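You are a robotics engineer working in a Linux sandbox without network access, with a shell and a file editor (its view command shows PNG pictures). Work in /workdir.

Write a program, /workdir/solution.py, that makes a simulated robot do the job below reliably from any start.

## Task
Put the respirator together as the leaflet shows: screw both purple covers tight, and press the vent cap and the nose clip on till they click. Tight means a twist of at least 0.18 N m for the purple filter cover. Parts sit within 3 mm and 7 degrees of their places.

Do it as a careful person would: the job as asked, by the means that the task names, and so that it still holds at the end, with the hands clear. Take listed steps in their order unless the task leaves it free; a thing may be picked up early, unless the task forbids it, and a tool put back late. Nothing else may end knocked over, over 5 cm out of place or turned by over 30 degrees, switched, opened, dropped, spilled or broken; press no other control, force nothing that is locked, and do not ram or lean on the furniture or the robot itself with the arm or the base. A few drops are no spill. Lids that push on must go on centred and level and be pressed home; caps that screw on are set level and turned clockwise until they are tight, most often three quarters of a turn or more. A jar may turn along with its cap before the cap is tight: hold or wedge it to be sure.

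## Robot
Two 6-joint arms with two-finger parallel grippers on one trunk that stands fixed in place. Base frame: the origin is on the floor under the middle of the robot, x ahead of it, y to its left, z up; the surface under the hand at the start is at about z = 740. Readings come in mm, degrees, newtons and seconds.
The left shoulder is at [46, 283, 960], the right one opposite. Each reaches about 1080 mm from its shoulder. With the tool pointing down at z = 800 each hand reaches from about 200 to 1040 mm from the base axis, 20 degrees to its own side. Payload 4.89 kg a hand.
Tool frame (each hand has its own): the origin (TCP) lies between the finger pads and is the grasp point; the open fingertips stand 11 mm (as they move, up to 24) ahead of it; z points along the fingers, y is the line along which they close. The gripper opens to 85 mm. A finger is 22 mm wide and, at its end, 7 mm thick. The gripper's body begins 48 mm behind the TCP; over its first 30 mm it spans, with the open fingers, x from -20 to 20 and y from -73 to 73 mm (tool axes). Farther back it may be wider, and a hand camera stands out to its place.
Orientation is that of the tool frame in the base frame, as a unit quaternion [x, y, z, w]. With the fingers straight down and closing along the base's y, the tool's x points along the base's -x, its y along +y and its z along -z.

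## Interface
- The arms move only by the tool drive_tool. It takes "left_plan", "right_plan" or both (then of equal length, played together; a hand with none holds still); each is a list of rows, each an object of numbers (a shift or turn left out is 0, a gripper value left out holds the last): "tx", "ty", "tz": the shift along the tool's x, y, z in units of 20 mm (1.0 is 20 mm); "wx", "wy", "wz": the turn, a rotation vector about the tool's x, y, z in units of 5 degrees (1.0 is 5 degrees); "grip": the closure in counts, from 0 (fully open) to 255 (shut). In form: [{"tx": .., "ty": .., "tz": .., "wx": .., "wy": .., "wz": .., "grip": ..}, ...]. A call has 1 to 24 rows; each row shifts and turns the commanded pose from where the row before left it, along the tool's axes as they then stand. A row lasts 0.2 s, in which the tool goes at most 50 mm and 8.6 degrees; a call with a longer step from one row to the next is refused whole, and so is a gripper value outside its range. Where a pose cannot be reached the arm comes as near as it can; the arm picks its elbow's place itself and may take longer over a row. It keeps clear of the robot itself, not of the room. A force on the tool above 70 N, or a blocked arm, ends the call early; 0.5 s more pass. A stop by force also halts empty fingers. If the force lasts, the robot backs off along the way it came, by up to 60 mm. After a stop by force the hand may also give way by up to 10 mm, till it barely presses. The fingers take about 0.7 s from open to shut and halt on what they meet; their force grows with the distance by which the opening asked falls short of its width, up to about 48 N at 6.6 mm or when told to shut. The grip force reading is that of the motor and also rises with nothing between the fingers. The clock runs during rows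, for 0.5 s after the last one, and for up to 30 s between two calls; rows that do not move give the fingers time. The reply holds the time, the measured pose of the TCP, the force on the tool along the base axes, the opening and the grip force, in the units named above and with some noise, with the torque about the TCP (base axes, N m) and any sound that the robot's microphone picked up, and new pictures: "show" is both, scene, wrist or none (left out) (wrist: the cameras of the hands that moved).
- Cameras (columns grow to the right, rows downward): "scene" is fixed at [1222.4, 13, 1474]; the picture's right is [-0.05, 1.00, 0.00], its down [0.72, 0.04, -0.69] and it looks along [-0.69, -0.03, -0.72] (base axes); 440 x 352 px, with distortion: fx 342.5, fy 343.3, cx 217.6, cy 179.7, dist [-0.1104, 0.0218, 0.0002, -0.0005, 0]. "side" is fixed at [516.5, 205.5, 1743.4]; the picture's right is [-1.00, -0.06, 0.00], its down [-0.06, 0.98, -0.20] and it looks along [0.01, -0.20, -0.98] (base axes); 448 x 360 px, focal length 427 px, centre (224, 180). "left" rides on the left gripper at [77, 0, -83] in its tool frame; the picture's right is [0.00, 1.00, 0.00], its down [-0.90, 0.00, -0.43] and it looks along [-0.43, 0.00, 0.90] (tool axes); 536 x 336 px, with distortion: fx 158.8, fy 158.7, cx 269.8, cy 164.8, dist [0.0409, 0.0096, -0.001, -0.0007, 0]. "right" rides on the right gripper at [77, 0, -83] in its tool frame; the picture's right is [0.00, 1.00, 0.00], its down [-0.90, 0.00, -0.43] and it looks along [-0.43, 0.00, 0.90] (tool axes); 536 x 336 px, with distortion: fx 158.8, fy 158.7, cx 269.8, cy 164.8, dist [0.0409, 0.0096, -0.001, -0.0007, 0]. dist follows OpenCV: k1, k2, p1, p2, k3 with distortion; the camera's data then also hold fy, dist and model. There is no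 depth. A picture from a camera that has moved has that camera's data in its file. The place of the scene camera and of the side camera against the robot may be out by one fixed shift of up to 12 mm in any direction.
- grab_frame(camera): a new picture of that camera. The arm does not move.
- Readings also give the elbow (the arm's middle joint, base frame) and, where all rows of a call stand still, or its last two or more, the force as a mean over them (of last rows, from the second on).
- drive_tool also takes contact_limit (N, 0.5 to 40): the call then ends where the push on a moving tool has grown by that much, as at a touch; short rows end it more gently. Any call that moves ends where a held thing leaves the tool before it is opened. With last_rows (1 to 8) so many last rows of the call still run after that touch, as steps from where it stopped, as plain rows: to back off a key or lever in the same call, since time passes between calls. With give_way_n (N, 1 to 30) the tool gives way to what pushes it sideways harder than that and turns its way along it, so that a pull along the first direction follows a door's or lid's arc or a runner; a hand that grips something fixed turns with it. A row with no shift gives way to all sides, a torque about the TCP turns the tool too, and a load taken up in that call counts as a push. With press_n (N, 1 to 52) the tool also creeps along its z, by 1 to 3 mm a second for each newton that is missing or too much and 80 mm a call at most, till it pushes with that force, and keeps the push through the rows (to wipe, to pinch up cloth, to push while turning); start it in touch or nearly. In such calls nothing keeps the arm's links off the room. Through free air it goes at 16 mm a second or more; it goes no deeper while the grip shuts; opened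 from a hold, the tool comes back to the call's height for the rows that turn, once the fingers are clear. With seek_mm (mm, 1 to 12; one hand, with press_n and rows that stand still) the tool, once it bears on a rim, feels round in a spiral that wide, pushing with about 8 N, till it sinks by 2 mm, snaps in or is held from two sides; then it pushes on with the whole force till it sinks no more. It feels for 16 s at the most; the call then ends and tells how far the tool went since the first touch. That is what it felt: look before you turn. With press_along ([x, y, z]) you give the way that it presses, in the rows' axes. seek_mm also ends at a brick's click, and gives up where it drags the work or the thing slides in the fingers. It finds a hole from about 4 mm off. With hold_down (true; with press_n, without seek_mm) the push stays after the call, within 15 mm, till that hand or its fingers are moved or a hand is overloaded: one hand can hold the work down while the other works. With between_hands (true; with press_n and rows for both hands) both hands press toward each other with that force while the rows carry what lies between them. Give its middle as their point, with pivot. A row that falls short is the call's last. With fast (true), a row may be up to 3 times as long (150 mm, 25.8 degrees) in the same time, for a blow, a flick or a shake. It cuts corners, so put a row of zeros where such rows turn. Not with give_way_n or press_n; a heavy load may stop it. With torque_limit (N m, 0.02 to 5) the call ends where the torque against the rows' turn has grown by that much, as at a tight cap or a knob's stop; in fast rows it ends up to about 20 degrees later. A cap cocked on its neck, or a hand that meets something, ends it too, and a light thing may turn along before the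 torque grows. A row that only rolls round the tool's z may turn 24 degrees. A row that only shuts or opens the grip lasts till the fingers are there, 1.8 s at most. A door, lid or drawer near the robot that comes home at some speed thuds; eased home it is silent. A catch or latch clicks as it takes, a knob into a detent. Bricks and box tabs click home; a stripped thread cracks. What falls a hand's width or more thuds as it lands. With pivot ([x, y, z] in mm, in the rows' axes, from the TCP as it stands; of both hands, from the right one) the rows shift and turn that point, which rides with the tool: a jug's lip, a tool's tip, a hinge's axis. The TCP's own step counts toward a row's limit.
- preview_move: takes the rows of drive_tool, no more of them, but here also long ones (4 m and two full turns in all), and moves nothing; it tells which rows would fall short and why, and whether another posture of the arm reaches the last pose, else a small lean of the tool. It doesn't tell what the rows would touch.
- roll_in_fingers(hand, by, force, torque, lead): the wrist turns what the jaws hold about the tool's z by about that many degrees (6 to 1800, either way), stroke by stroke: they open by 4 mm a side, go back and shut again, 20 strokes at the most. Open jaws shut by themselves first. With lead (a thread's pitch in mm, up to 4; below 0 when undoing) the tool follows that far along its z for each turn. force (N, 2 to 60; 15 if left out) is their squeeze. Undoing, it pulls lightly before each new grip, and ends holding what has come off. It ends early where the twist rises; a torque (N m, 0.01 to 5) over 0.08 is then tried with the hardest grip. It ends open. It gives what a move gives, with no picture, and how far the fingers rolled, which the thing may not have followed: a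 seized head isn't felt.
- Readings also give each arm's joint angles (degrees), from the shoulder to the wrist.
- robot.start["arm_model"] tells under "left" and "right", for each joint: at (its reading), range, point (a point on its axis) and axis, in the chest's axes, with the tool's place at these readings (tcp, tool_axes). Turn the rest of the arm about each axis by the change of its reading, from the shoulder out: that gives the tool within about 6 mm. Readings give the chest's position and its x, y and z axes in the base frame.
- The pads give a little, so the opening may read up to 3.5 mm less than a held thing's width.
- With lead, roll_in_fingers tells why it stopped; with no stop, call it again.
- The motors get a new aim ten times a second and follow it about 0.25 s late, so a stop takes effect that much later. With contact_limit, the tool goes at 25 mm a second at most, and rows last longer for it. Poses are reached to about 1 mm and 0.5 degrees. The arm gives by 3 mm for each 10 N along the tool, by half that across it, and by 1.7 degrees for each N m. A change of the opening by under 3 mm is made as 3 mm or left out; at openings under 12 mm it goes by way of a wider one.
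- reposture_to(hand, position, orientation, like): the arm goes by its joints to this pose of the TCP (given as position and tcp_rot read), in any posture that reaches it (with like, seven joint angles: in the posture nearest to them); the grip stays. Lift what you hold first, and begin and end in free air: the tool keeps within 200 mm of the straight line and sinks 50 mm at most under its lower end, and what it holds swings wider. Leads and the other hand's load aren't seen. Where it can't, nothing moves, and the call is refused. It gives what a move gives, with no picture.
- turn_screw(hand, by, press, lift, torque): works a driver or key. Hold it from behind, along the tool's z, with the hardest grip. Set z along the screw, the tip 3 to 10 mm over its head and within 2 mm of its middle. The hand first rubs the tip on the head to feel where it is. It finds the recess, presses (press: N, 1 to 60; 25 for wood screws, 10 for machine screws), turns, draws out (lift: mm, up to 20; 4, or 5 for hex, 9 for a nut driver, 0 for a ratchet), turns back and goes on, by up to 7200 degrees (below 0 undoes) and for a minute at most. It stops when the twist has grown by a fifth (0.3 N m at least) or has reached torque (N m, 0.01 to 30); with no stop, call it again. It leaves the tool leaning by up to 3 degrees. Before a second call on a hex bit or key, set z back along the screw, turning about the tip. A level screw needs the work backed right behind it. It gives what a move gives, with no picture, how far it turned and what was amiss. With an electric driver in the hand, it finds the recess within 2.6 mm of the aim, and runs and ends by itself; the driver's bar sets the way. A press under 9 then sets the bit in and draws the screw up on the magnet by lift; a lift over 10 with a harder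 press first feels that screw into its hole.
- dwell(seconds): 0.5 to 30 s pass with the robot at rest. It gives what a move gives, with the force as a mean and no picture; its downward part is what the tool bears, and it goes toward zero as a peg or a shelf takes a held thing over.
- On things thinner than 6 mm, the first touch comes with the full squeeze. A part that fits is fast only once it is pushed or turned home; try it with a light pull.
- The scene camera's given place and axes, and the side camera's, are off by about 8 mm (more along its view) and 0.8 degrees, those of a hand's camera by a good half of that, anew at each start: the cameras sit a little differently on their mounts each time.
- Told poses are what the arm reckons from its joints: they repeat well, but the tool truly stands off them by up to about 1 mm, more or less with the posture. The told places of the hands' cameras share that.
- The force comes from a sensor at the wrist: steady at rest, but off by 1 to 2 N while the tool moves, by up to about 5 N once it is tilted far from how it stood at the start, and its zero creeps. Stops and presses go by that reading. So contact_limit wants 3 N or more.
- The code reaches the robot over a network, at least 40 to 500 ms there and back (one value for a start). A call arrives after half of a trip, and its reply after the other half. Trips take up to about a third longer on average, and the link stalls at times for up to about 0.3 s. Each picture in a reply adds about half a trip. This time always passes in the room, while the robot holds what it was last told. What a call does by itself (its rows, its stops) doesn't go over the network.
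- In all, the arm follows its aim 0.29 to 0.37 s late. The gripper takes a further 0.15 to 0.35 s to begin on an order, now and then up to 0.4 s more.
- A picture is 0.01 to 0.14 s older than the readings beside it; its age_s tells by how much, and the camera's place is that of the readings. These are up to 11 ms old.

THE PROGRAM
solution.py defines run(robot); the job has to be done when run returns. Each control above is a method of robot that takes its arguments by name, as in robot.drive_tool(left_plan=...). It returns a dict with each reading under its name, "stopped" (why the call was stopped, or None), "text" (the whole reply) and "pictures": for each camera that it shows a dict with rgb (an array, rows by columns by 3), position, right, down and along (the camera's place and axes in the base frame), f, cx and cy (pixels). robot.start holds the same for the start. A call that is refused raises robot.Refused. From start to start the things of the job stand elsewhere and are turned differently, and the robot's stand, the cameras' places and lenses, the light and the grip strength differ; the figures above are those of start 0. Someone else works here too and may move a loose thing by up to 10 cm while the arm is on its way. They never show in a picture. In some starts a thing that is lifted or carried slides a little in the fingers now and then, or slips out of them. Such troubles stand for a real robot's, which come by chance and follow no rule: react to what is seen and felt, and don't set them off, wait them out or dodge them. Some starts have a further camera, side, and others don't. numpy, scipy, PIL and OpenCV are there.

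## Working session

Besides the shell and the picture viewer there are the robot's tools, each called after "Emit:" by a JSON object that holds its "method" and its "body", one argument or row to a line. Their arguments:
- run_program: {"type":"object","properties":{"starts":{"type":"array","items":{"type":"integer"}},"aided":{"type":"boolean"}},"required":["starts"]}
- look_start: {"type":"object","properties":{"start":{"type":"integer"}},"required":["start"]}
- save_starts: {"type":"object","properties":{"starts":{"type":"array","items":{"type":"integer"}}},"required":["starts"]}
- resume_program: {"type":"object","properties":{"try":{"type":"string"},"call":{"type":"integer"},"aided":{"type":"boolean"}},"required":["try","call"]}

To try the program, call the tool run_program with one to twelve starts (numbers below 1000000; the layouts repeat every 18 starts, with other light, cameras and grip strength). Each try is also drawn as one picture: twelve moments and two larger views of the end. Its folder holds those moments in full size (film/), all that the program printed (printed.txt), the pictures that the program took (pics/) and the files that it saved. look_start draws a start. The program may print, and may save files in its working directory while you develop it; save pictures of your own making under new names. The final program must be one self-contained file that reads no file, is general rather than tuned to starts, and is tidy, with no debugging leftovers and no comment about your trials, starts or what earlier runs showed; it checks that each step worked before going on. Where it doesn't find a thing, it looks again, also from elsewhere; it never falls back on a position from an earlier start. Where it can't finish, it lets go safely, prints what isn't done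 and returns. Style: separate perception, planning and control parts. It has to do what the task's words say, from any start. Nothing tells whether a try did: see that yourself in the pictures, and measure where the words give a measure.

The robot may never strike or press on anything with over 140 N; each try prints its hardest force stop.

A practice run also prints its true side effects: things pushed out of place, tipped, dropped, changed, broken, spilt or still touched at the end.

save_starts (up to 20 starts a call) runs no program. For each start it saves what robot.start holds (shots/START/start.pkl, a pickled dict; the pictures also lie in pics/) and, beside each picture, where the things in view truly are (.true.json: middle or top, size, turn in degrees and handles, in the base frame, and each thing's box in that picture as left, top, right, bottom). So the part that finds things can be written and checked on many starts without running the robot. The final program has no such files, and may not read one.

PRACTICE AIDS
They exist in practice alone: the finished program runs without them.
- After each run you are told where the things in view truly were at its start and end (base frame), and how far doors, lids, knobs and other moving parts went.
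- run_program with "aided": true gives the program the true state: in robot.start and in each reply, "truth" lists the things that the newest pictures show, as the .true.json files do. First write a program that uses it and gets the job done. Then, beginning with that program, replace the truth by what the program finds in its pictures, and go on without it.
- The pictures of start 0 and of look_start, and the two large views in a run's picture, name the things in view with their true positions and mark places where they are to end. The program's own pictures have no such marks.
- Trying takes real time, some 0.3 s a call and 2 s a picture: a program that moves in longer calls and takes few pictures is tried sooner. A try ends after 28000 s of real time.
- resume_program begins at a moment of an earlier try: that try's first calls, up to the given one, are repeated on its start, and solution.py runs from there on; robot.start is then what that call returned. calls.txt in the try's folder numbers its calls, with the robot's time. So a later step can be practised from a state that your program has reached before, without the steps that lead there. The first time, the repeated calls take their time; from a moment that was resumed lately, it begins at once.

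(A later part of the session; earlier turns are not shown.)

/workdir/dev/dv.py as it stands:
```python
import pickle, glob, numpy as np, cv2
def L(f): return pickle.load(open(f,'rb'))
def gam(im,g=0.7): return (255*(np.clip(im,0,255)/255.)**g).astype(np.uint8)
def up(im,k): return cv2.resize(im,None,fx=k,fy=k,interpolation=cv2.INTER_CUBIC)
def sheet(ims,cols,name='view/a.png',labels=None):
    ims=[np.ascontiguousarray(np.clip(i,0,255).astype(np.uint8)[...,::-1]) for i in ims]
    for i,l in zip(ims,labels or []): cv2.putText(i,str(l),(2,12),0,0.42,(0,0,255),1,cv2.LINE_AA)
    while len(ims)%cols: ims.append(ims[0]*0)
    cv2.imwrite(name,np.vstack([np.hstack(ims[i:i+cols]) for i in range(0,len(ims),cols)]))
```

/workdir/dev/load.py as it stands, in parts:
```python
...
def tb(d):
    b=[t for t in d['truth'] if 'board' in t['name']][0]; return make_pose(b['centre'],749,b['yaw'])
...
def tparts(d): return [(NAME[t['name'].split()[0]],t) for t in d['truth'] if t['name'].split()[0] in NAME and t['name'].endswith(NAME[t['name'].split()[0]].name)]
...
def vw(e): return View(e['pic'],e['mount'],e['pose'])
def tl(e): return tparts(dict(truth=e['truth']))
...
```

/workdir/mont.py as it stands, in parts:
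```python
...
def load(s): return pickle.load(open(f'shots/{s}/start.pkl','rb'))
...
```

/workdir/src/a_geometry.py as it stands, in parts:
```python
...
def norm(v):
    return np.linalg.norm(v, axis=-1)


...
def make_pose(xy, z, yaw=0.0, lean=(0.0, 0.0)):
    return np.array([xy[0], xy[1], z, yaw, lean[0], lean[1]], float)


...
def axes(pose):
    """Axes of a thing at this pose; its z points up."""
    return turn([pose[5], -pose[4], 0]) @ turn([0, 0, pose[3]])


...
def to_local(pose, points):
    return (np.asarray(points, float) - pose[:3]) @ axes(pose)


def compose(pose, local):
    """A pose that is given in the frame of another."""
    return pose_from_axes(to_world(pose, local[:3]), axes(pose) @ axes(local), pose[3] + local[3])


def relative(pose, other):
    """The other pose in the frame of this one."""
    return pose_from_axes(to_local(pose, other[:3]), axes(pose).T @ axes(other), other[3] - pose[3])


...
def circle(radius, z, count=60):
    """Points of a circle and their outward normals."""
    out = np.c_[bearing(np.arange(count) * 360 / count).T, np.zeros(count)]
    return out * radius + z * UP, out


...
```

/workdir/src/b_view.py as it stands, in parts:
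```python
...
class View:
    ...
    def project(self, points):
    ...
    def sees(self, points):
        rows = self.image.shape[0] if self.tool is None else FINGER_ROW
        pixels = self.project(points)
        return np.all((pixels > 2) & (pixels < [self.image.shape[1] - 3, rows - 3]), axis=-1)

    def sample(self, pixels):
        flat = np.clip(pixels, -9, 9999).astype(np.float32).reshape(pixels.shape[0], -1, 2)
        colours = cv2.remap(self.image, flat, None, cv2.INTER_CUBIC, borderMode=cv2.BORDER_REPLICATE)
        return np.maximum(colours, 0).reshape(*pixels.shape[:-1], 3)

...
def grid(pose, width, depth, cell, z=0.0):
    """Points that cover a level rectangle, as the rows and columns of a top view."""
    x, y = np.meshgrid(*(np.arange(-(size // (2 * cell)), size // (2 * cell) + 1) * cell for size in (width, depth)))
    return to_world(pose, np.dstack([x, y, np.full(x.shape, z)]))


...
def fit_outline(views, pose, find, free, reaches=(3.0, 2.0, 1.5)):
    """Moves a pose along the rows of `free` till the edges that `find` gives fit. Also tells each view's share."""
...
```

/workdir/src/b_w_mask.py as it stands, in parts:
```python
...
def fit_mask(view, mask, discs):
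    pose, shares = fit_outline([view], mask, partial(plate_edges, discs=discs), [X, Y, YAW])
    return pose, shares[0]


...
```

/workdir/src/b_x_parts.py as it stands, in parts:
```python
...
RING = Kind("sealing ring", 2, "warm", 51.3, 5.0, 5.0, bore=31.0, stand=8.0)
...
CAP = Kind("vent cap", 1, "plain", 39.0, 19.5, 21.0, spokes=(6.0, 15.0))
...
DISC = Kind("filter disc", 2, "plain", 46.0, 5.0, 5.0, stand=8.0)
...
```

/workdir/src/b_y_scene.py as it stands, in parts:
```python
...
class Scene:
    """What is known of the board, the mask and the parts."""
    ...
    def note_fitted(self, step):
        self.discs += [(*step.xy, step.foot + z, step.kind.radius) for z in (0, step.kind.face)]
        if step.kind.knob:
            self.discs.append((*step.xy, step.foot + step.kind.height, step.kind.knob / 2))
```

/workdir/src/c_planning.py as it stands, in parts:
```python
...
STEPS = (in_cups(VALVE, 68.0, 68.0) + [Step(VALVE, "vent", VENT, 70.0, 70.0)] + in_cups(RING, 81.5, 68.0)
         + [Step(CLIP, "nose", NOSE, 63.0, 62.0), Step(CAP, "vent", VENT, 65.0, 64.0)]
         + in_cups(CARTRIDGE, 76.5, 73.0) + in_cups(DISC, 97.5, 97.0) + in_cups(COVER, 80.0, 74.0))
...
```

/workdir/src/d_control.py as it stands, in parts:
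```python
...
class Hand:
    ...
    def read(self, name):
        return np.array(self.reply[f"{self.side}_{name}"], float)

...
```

View /workdir/view/a.png

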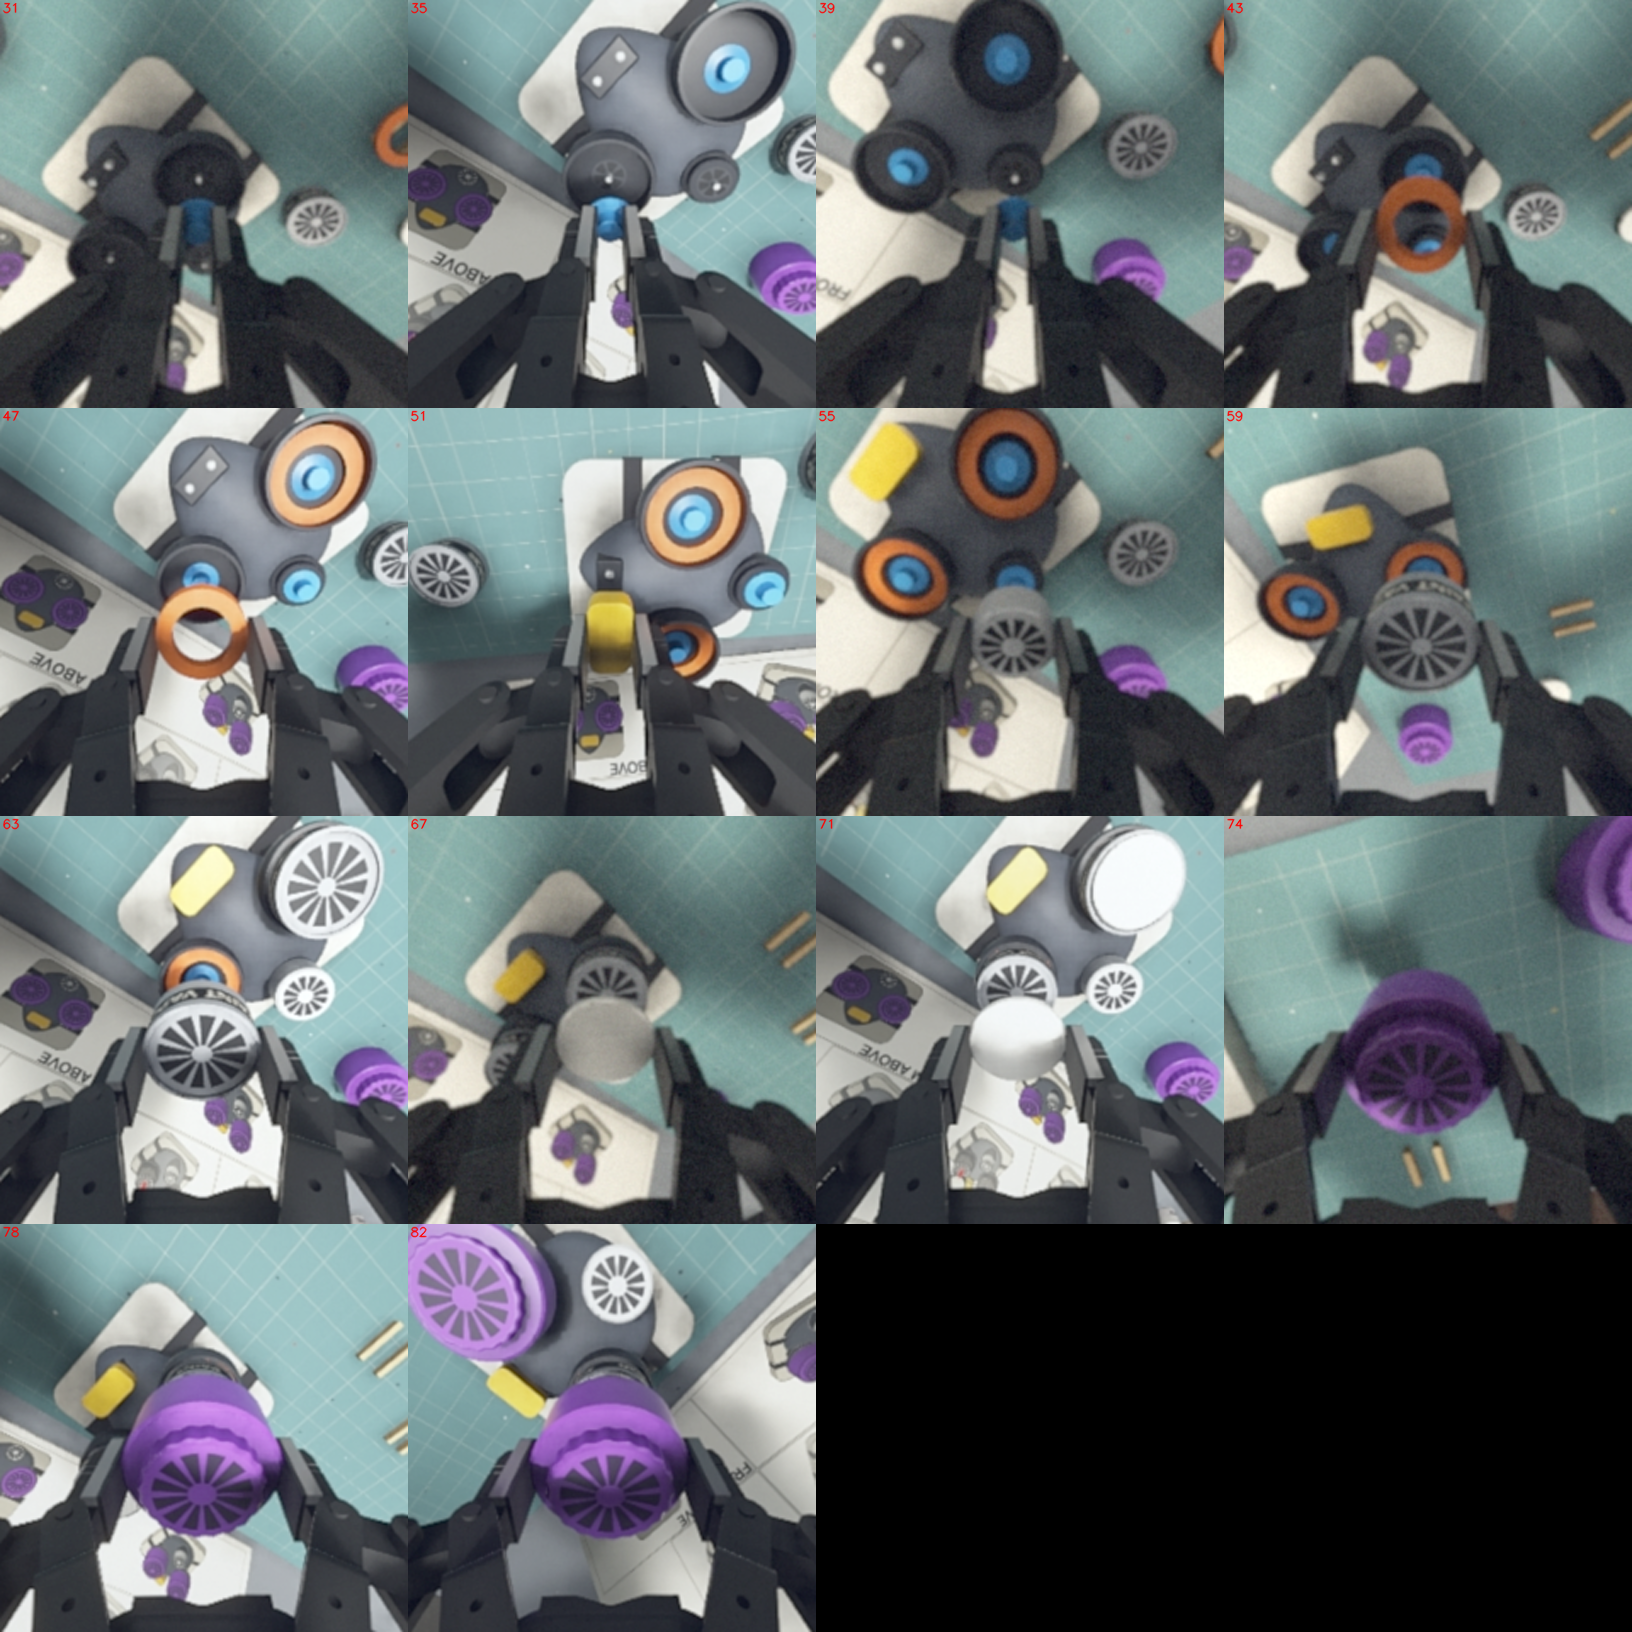

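```bash
cd /workdir && ls runs/018_start2 runs/018_start2/film | head -40; python3 - <<'E'
exec(open('/workdir/dev/load.py').read())
d=L('/workdir/runs/018_start2/data.pkl')
for i in (52,53): print(d['log'][i]['pose'], [t for k,t in tl(d['log'][i]) if k is CAP])
ims=[up(gam(d['log'][i]['pic']['rgb'][30:270,150:390],.7),2) for i in (52,53)]
d=L('/workdir/runs/018_start3/data.pkl')
# top view of rails
for i in (72,76):
    e=d['log'][i]; v=vw(e); B=tb(d['start'])
    for k,t in tparts(d['start']):
        if k in (RING,DISC) and v.sees(np.array([*t['centre'][:2],757])) and norm(v.eye[:2]-t['centre'][:2])<220:
            g=grid(make_pose(t['centre'],757,B[3]),80,80,1/6)[:480,:480]; im=np.ascontiguousarray(gam(v.sample(v.project(g))))
            cv2.circle(im,(240,240),int(k.width*3),(255,0,0)); ims.append(im); print(i,k.name)
sheet(ims[:6],3)
E
```

```text
runs/018_start2:
calls.txt
data.pkl
film
film.png
pics
printed.txt
solution.py

runs/018_start2/film:
00_0s.png
01_22s.png
02_48s.png
03_70s.png
04_108s.png
05_142s.png
06_177s.png
07_208s.png
08_257s.png
09_300s.png
10_374s.png
11_420s.png
[942.4  194.7  916.7  314.82   3.69  -0.67] [{'name': 'silver vent cap', 'centre': [985.0, 148.0, 759.0], 'size': [39.0, 39.0, 21.0], 'yaw': 62.0, 'tilt': 0, 'foot_top_z': [749.0, 770.0]}]
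[979.3  148.   833.2  329.91  10.34  -6.23] [{'name': 'silver vent cap', 'centre': [985.0, 148.0, 759.0], 'size': [39.0, 39.0, 21.0], 'yaw': 62.0, 'tilt': 0, 'foot_top_z': [749.0, 770.0]}]
72 filter disc
76 sealing ring
76 filter disc
```

View /workdir/view/a.png

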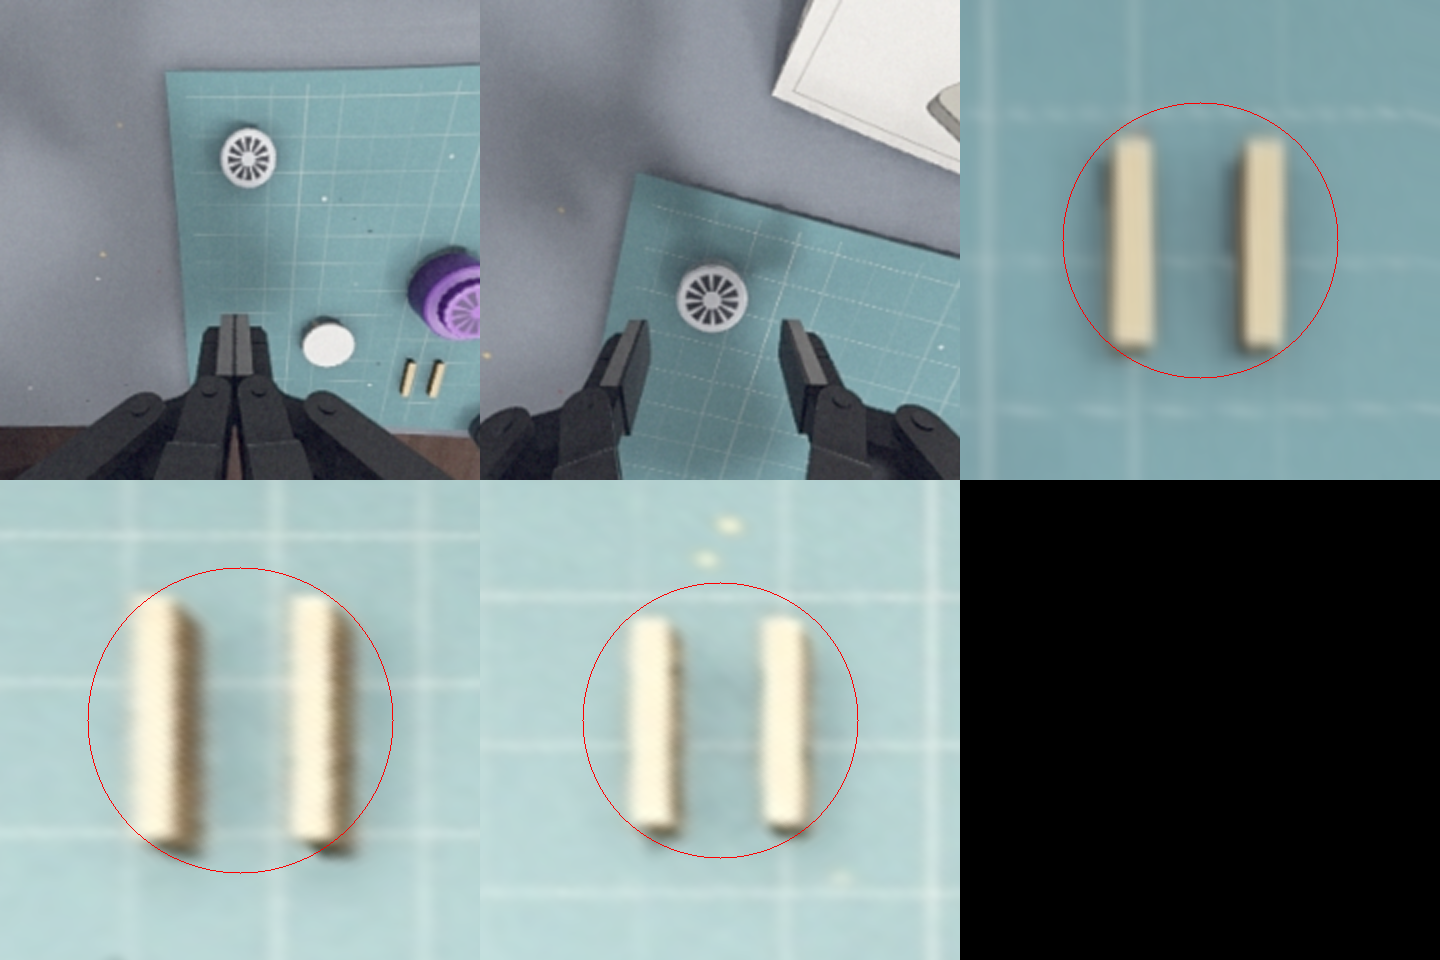

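```bash
cd /workdir && cat > dev/t_moved.py <<'E'
exec(open('dev/load.py').read())
for f in sorted(sum([glob.glob(a+'/data.pkl') for a in sys.argv[1:]],[])):
    d=L(f); known=[(t['name'],np.array(t['centre'])) for t in d['start']['truth']]; out=[]
    for i,e in enumerate(d['log']):
        for t in e['truth'] or []:
            c=np.array(t['centre'])
            if (c[2]<790 or 'mask' in t['name']) and not any(n==t['name'] and norm(c-p)<3.5 for n,p in known):
                if any(n==t['name'] for n,p in known): out.append(f"{i}({e['tag']},s{e['step']}):{t['name']}{c.astype(int)}t{t['tilt']}")
                known.append((t['name'],c))
    print(f.split('/')[1],' '.join(out))
E
python3 dev/t_moved.py "runs/018*"
cat > dev/t_inhand.py <<'E'
exec(open('dev/load.py').read())
res={}
for f in sorted(sum([glob.glob(a+'/data.pkl') for a in sys.argv[1:]],[])):
    d=L(f)
    for i,e in enumerate(d['log']):
        if e['tag'] in('place','ferry','locate_mask') and e['truth'] and e['opening']>8:
            exp=compose(e['pose'],relative(e['hold'],np.zeros(6)))
            _,k,t=min([(norm(np.array(t['centre'])-exp[:3]),k,t) for k,t in tl(e)],key=lambda a:a[0])
            dd=to_local(exp,t['centre'])-[0,0,k.height/2]
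            v=vw(e); fx=np.r_[axes(exp)[:,0],0,0,0]; fz=np.r_[axes(exp)[:,2],0,0,0]
            p,s=fit_outline([v],exp,partial(part_edges,kind=k),[fx]); p2,s2=fit_outline([v],exp,partial(part_edges,kind=k),[fx,fz])
            res.setdefault(k.name,[]).append(f"{f.split('/')[1][9:]}:{i}{e['tag'][0]} t({dd[0]:.1f},{dd[2]:.1f}) x{to_local(exp,p[:3])[0]:.1f}/{s[0]:.2f} xz({to_local(exp,p2[:3])[0]:.1f},{to_local(exp,p2[:3])[2]:.1f})")
for k,v in res.items(): print(k); print('  '+' | '.join(v[:14]))
E
python3 dev/t_inhand.py "runs/018_start[245]"
```

```text
018_start1 31(locate,s0):blue valve disc[ 616 -252  754]t0
018_start2 
018_start3 
018_start4 55(locate,s6):silver vent cap[ 500 -279  759]t0
018_start5 75(locate,s11):purple filter cover[ 590 -176  769]t0
018_start6 
valve disc
  2:30l t(-2.4,0.0) x0.2/0.13 xz(-31.9,-50.6) | 2:31p t(-1.9,0.1) x-1.2/0.20 xz(-32.6,-51.1) | 2:34l t(-1.6,0.2) x-1.7/0.17 xz(-38.2,-58.0) | 2:35p t(-1.9,-0.1) x-0.6/0.20 xz(-39.8,-63.3) | 2:38l t(-0.7,0.3) x-0.7/0.17 xz(-15.7,-26.4) | 2:39p t(-0.1,0.4) x-0.5/0.17 xz(-14.1,-24.3) | 4:30l t(0.3,-0.3) x-1.1/0.22 xz(-17.9,-31.4) | 4:31p t(-0.3,-2.6) x0.5/0.32 xz(-14.9,-29.5) | 4:34l t(-0.2,0.6) x0.4/0.25 xz(-15.2,-26.4) | 4:35p t(-0.2,0.1) x0.3/0.28 xz(-6.8,-12.1) | 4:38l t(0.0,0.8) x-0.1/0.23 xz(-15.4,-25.6) | 4:39p t(-0.6,0.6) x-0.5/0.27 xz(-24.1,-39.9) | 5:30l t(-0.0,0.3) x-1.4/0.18 xz(-21.1,-33.9) | 5:31p t(-0.3,0.4) x0.4/0.25 xz(-8.1,-14.7)
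sealing ring
  2:42l t(0.2,0.2) x0.5/0.22 xz(-2.9,-6.3) | 2:43p t(-0.5,0.3) x0.2/0.25 xz(-1.9,-3.4) | 2:46l t(-1.3,-2.1) x-0.4/0.18 xz(-6.3,-11.2) | 2:47p t(-1.6,-1.2) x0.3/0.12 xz(-2.9,-5.4) | 4:42l t(-0.3,-0.2) x-0.2/0.33 xz(-3.3,-5.1) | 4:43p t(-0.7,-0.5) x-0.5/0.30 xz(-1.4,-1.7) | 4:46l t(0.5,0.3) x-0.4/0.25 xz(-2.7,-3.8) | 4:47p t(0.5,0.4) x-0.4/0.22 xz(-3.4,-4.8) | 5:42l t(-0.6,0.5) x-0.7/0.20 xz(-2.2,-2.8) | 5:43p t(0.3,0.5) x-0.6/0.15 xz(-3.7,-6.3) | 5:46l t(0.2,-0.7) x-0.0/0.33 xz(-2.4,-4.0) | 5:47p t(-0.2,-0.2) x0.1/0.25 xz(-3.5,-6.8)
nose clip
  2:50l t(-2.5,0.4) x-1.3/0.54 xz(-1.6,-0.4) | 2:51p t(-2.0,-0.4) x-0.2/0.75 xz(-1.5,-1.8) | 4:50l t(-0.6,0.7) x-0.4/0.38 xz(-0.4,0.0) | 4:51p t(-0.7,0.0) x-0.8/0.80 xz(-0.2,0.6) | 5:50l t(0.4,0.8) x-0.2/0.34 xz(-0.2,-0.0) | 5:51p t(-0.1,0.0) x0.0/0.46 xz(-0.2,-0.4)
vent cap
  4:54f t(-0.5,-0.3) x-0.7/0.68 xz(-0.5,0.6) | 4:57l t(-0.1,0.1) x0.1/0.43 xz(0.1,0.0) | 4:58p t(-0.1,0.5) x0.2/0.65 xz(0.3,0.1) | 5:54l t(-0.6,0.4) x-0.6/0.43 xz(-0.9,-0.6) | 5:55p t(0.2,0.5) x0.3/0.40 xz(-0.9,-2.5)
filter cartridge
  4:61l t(-0.0,0.7) x-0.9/0.37 xz(-3.8,-7.3) | 4:62p t(0.3,0.4) x-0.2/0.35 xz(-0.6,-0.5) | 4:65l t(1.0,0.3) x-0.6/0.50 xz(-0.5,0.4) | 4:66p t(0.6,-0.1) x-0.7/0.67 xz(-0.9,-0.4) | 5:58l t(0.3,-0.1) x0.1/0.30 xz(-1.4,-3.4) | 5:59p t(-0.5,-0.1) x1.0/0.28 xz(-1.7,-3.9) | 5:62l t(0.1,0.1) x-0.5/0.25 xz(-3.4,-7.4) | 5:63p t(0.4,0.4) x-0.2/0.33 xz(-3.1,-7.1)
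filter disc
  4:69l t(0.2,-0.1) x-0.5/0.47 xz(-2.1,-3.2) | 4:70p t(0.8,0.4) x-0.8/0.72 xz(-2.1,-2.3) | 4:73l t(-0.2,0.5) x-0.3/0.43 xz(-1.3,-1.6) | 4:74p t(-0.5,0.6) x0.2/0.50 xz(-2.6,-3.3) | 5:66l t(-0.2,0.4) x0.1/0.37 xz(-0.7,-1.3) | 5:67p t(0.4,-0.3) x0.3/0.47 xz(-0.2,-1.0) | 5:70l t(-0.7,-0.2) x-0.7/0.40 xz(-1.4,-1.4) | 5:71p t(-0.4,0.5) x-0.8/0.27 xz(-0.3,0.8)
filter cover
  4:77l t(1.0,0.4) x0.7/0.30 xz(-0.2,-1.8) | 4:78p t(0.9,-0.3) x2.0/0.23 xz(1.5,-0.9) | 4:81l t(0.2,0.5) x1.1/0.52 xz(1.3,0.5) | 4:82p t(0.8,0.1) x0.7/0.45 xz(1.4,2.6) | 5:74f t(-1.5,0.3) x-1.0/0.33 xz(-0.6,1.3) | 5:77l t(2.0,0.1) x1.2/0.43 xz(1.2,0.0) | 5:78p t(1.2,-0.4) x2.1/0.23 xz(1.7,-0.7) | 5:81l t(0.0,-0.5) x0.4/0.52 xz(0.7,0.9) | 5:82p t(-0.2,-0.3) x0.8/0.40 xz(0.9,0.4)
```

```bash
cd /workdir && cat > dev/t_hover.py <<'E'
exec(open('dev/load.py').read())
for f in sorted(sum([glob.glob(a+'/data.pkl') for a in sys.argv[1:]],[])):
    d=L(f); out=[]; out2=[]
    for i,e in enumerate(d['log']):
        if e['tag'] in('place','set_on'):
            sc=Scene(tb(d['start']))
            for s in STEPS[:e['step']]: sc.note_fitted(s)
            p,s=fit_mask(vw(e),e['mask'],sc.discs); out.append(f"{s:.2f}/{norm((p-e['mask'])[:2]):.1f}/{(p-e['mask'])[3]:.1f}")
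            p,s=fit_mask(vw(e),e['mask']+[8,8,0,0,0,0],sc.discs); out2.append(f"{s:.2f}/{norm((p-e['mask']-[8,8,0,0,0,0])[:2]):.1f}")
    print(f.split('/')[1],' '.join(out)); print('     off:',' '.join(out2))
E
python3 dev/t_hover.py "runs/018*"
```

```text
018_start1 0.29/0.9/-0.0 0.37/0.5/0.0 0.16/0.3/0.1 0.25/0.2/0.0 0.48/0.4/0.1 0.33/0.3/0.2
     off: 0.29/10.5 0.00/0.0 0.00/0.0 0.24/11.3 0.49/10.9 0.28/12.4
018_start2 0.23/0.4/0.5 0.53/0.5/-0.1 0.14/0.6/-0.2 0.33/0.4/-0.1 0.51/0.3/0.0 0.33/0.2/-0.3
     off: 0.22/10.8 0.39/10.8 0.00/0.0 0.32/11.3 0.40/11.4 0.32/11.0
018_start3 0.27/0.3/0.1 0.51/0.5/0.0 0.12/0.3/0.1 0.29/0.8/-0.0 0.51/0.3/0.1 0.33/0.3/-0.3 0.12/0.5/0.1 0.30/0.7/0.0 0.46/0.0/0.0 0.32/0.7/0.0 0.48/0.1/-0.0 0.26/0.1/0.1 0.39/0.3/0.0
     off: 0.21/11.3 0.41/11.7 0.00/0.0 0.29/10.5 0.42/11.5 0.32/11.3 0.00/0.0 0.30/10.7 0.38/11.3 0.32/10.6 0.38/11.0 0.24/11.2 0.29/11.1
018_start4 0.34/0.7/0.0 0.21/0.3/0.1 0.18/0.2/-0.1 0.21/0.5/-0.0 0.54/0.4/0.0 0.34/0.4/0.1 0.12/0.3/-0.2 0.34/0.5/0.1 0.48/0.1/0.0 0.35/0.6/0.0 0.50/0.3/0.0 0.33/0.2/-0.1 0.33/0.2/0.0
     off: 0.34/10.6 0.20/11.0 0.00/0.0 0.00/1.1 0.44/11.4 0.34/11.7 0.00/0.0 0.34/11.0 0.39/11.2 0.34/10.7 0.49/11.1 0.33/11.2 0.33/11.3
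018_start5 0.31/0.2/0.1 0.49/0.2/0.0 0.54/0.9/0.0 0.33/0.2/-0.1 0.52/0.3/0.1 0.34/0.5/-0.3 0.44/0.3/-0.1 0.42/0.1/0.2 0.50/0.2/0.1 0.37/0.0/-0.0 0.52/0.3/0.0 0.34/0.0/0.0 0.39/0.3/-0.0
     off: 0.30/11.5 0.19/10.7 0.26/11.0 0.33/11.3 0.28/11.1 0.02/9.0 0.33/11.0 0.17/10.8 0.27/11.0 0.38/11.4 0.31/11.2 0.17/11.3 0.40/11.6
018_start6 0.39/0.1/-0.0 0.28/0.6/-0.1 0.42/0.3/0.0
     off: 0.25/8.8 0.28/10.7 0.28/10.7
```

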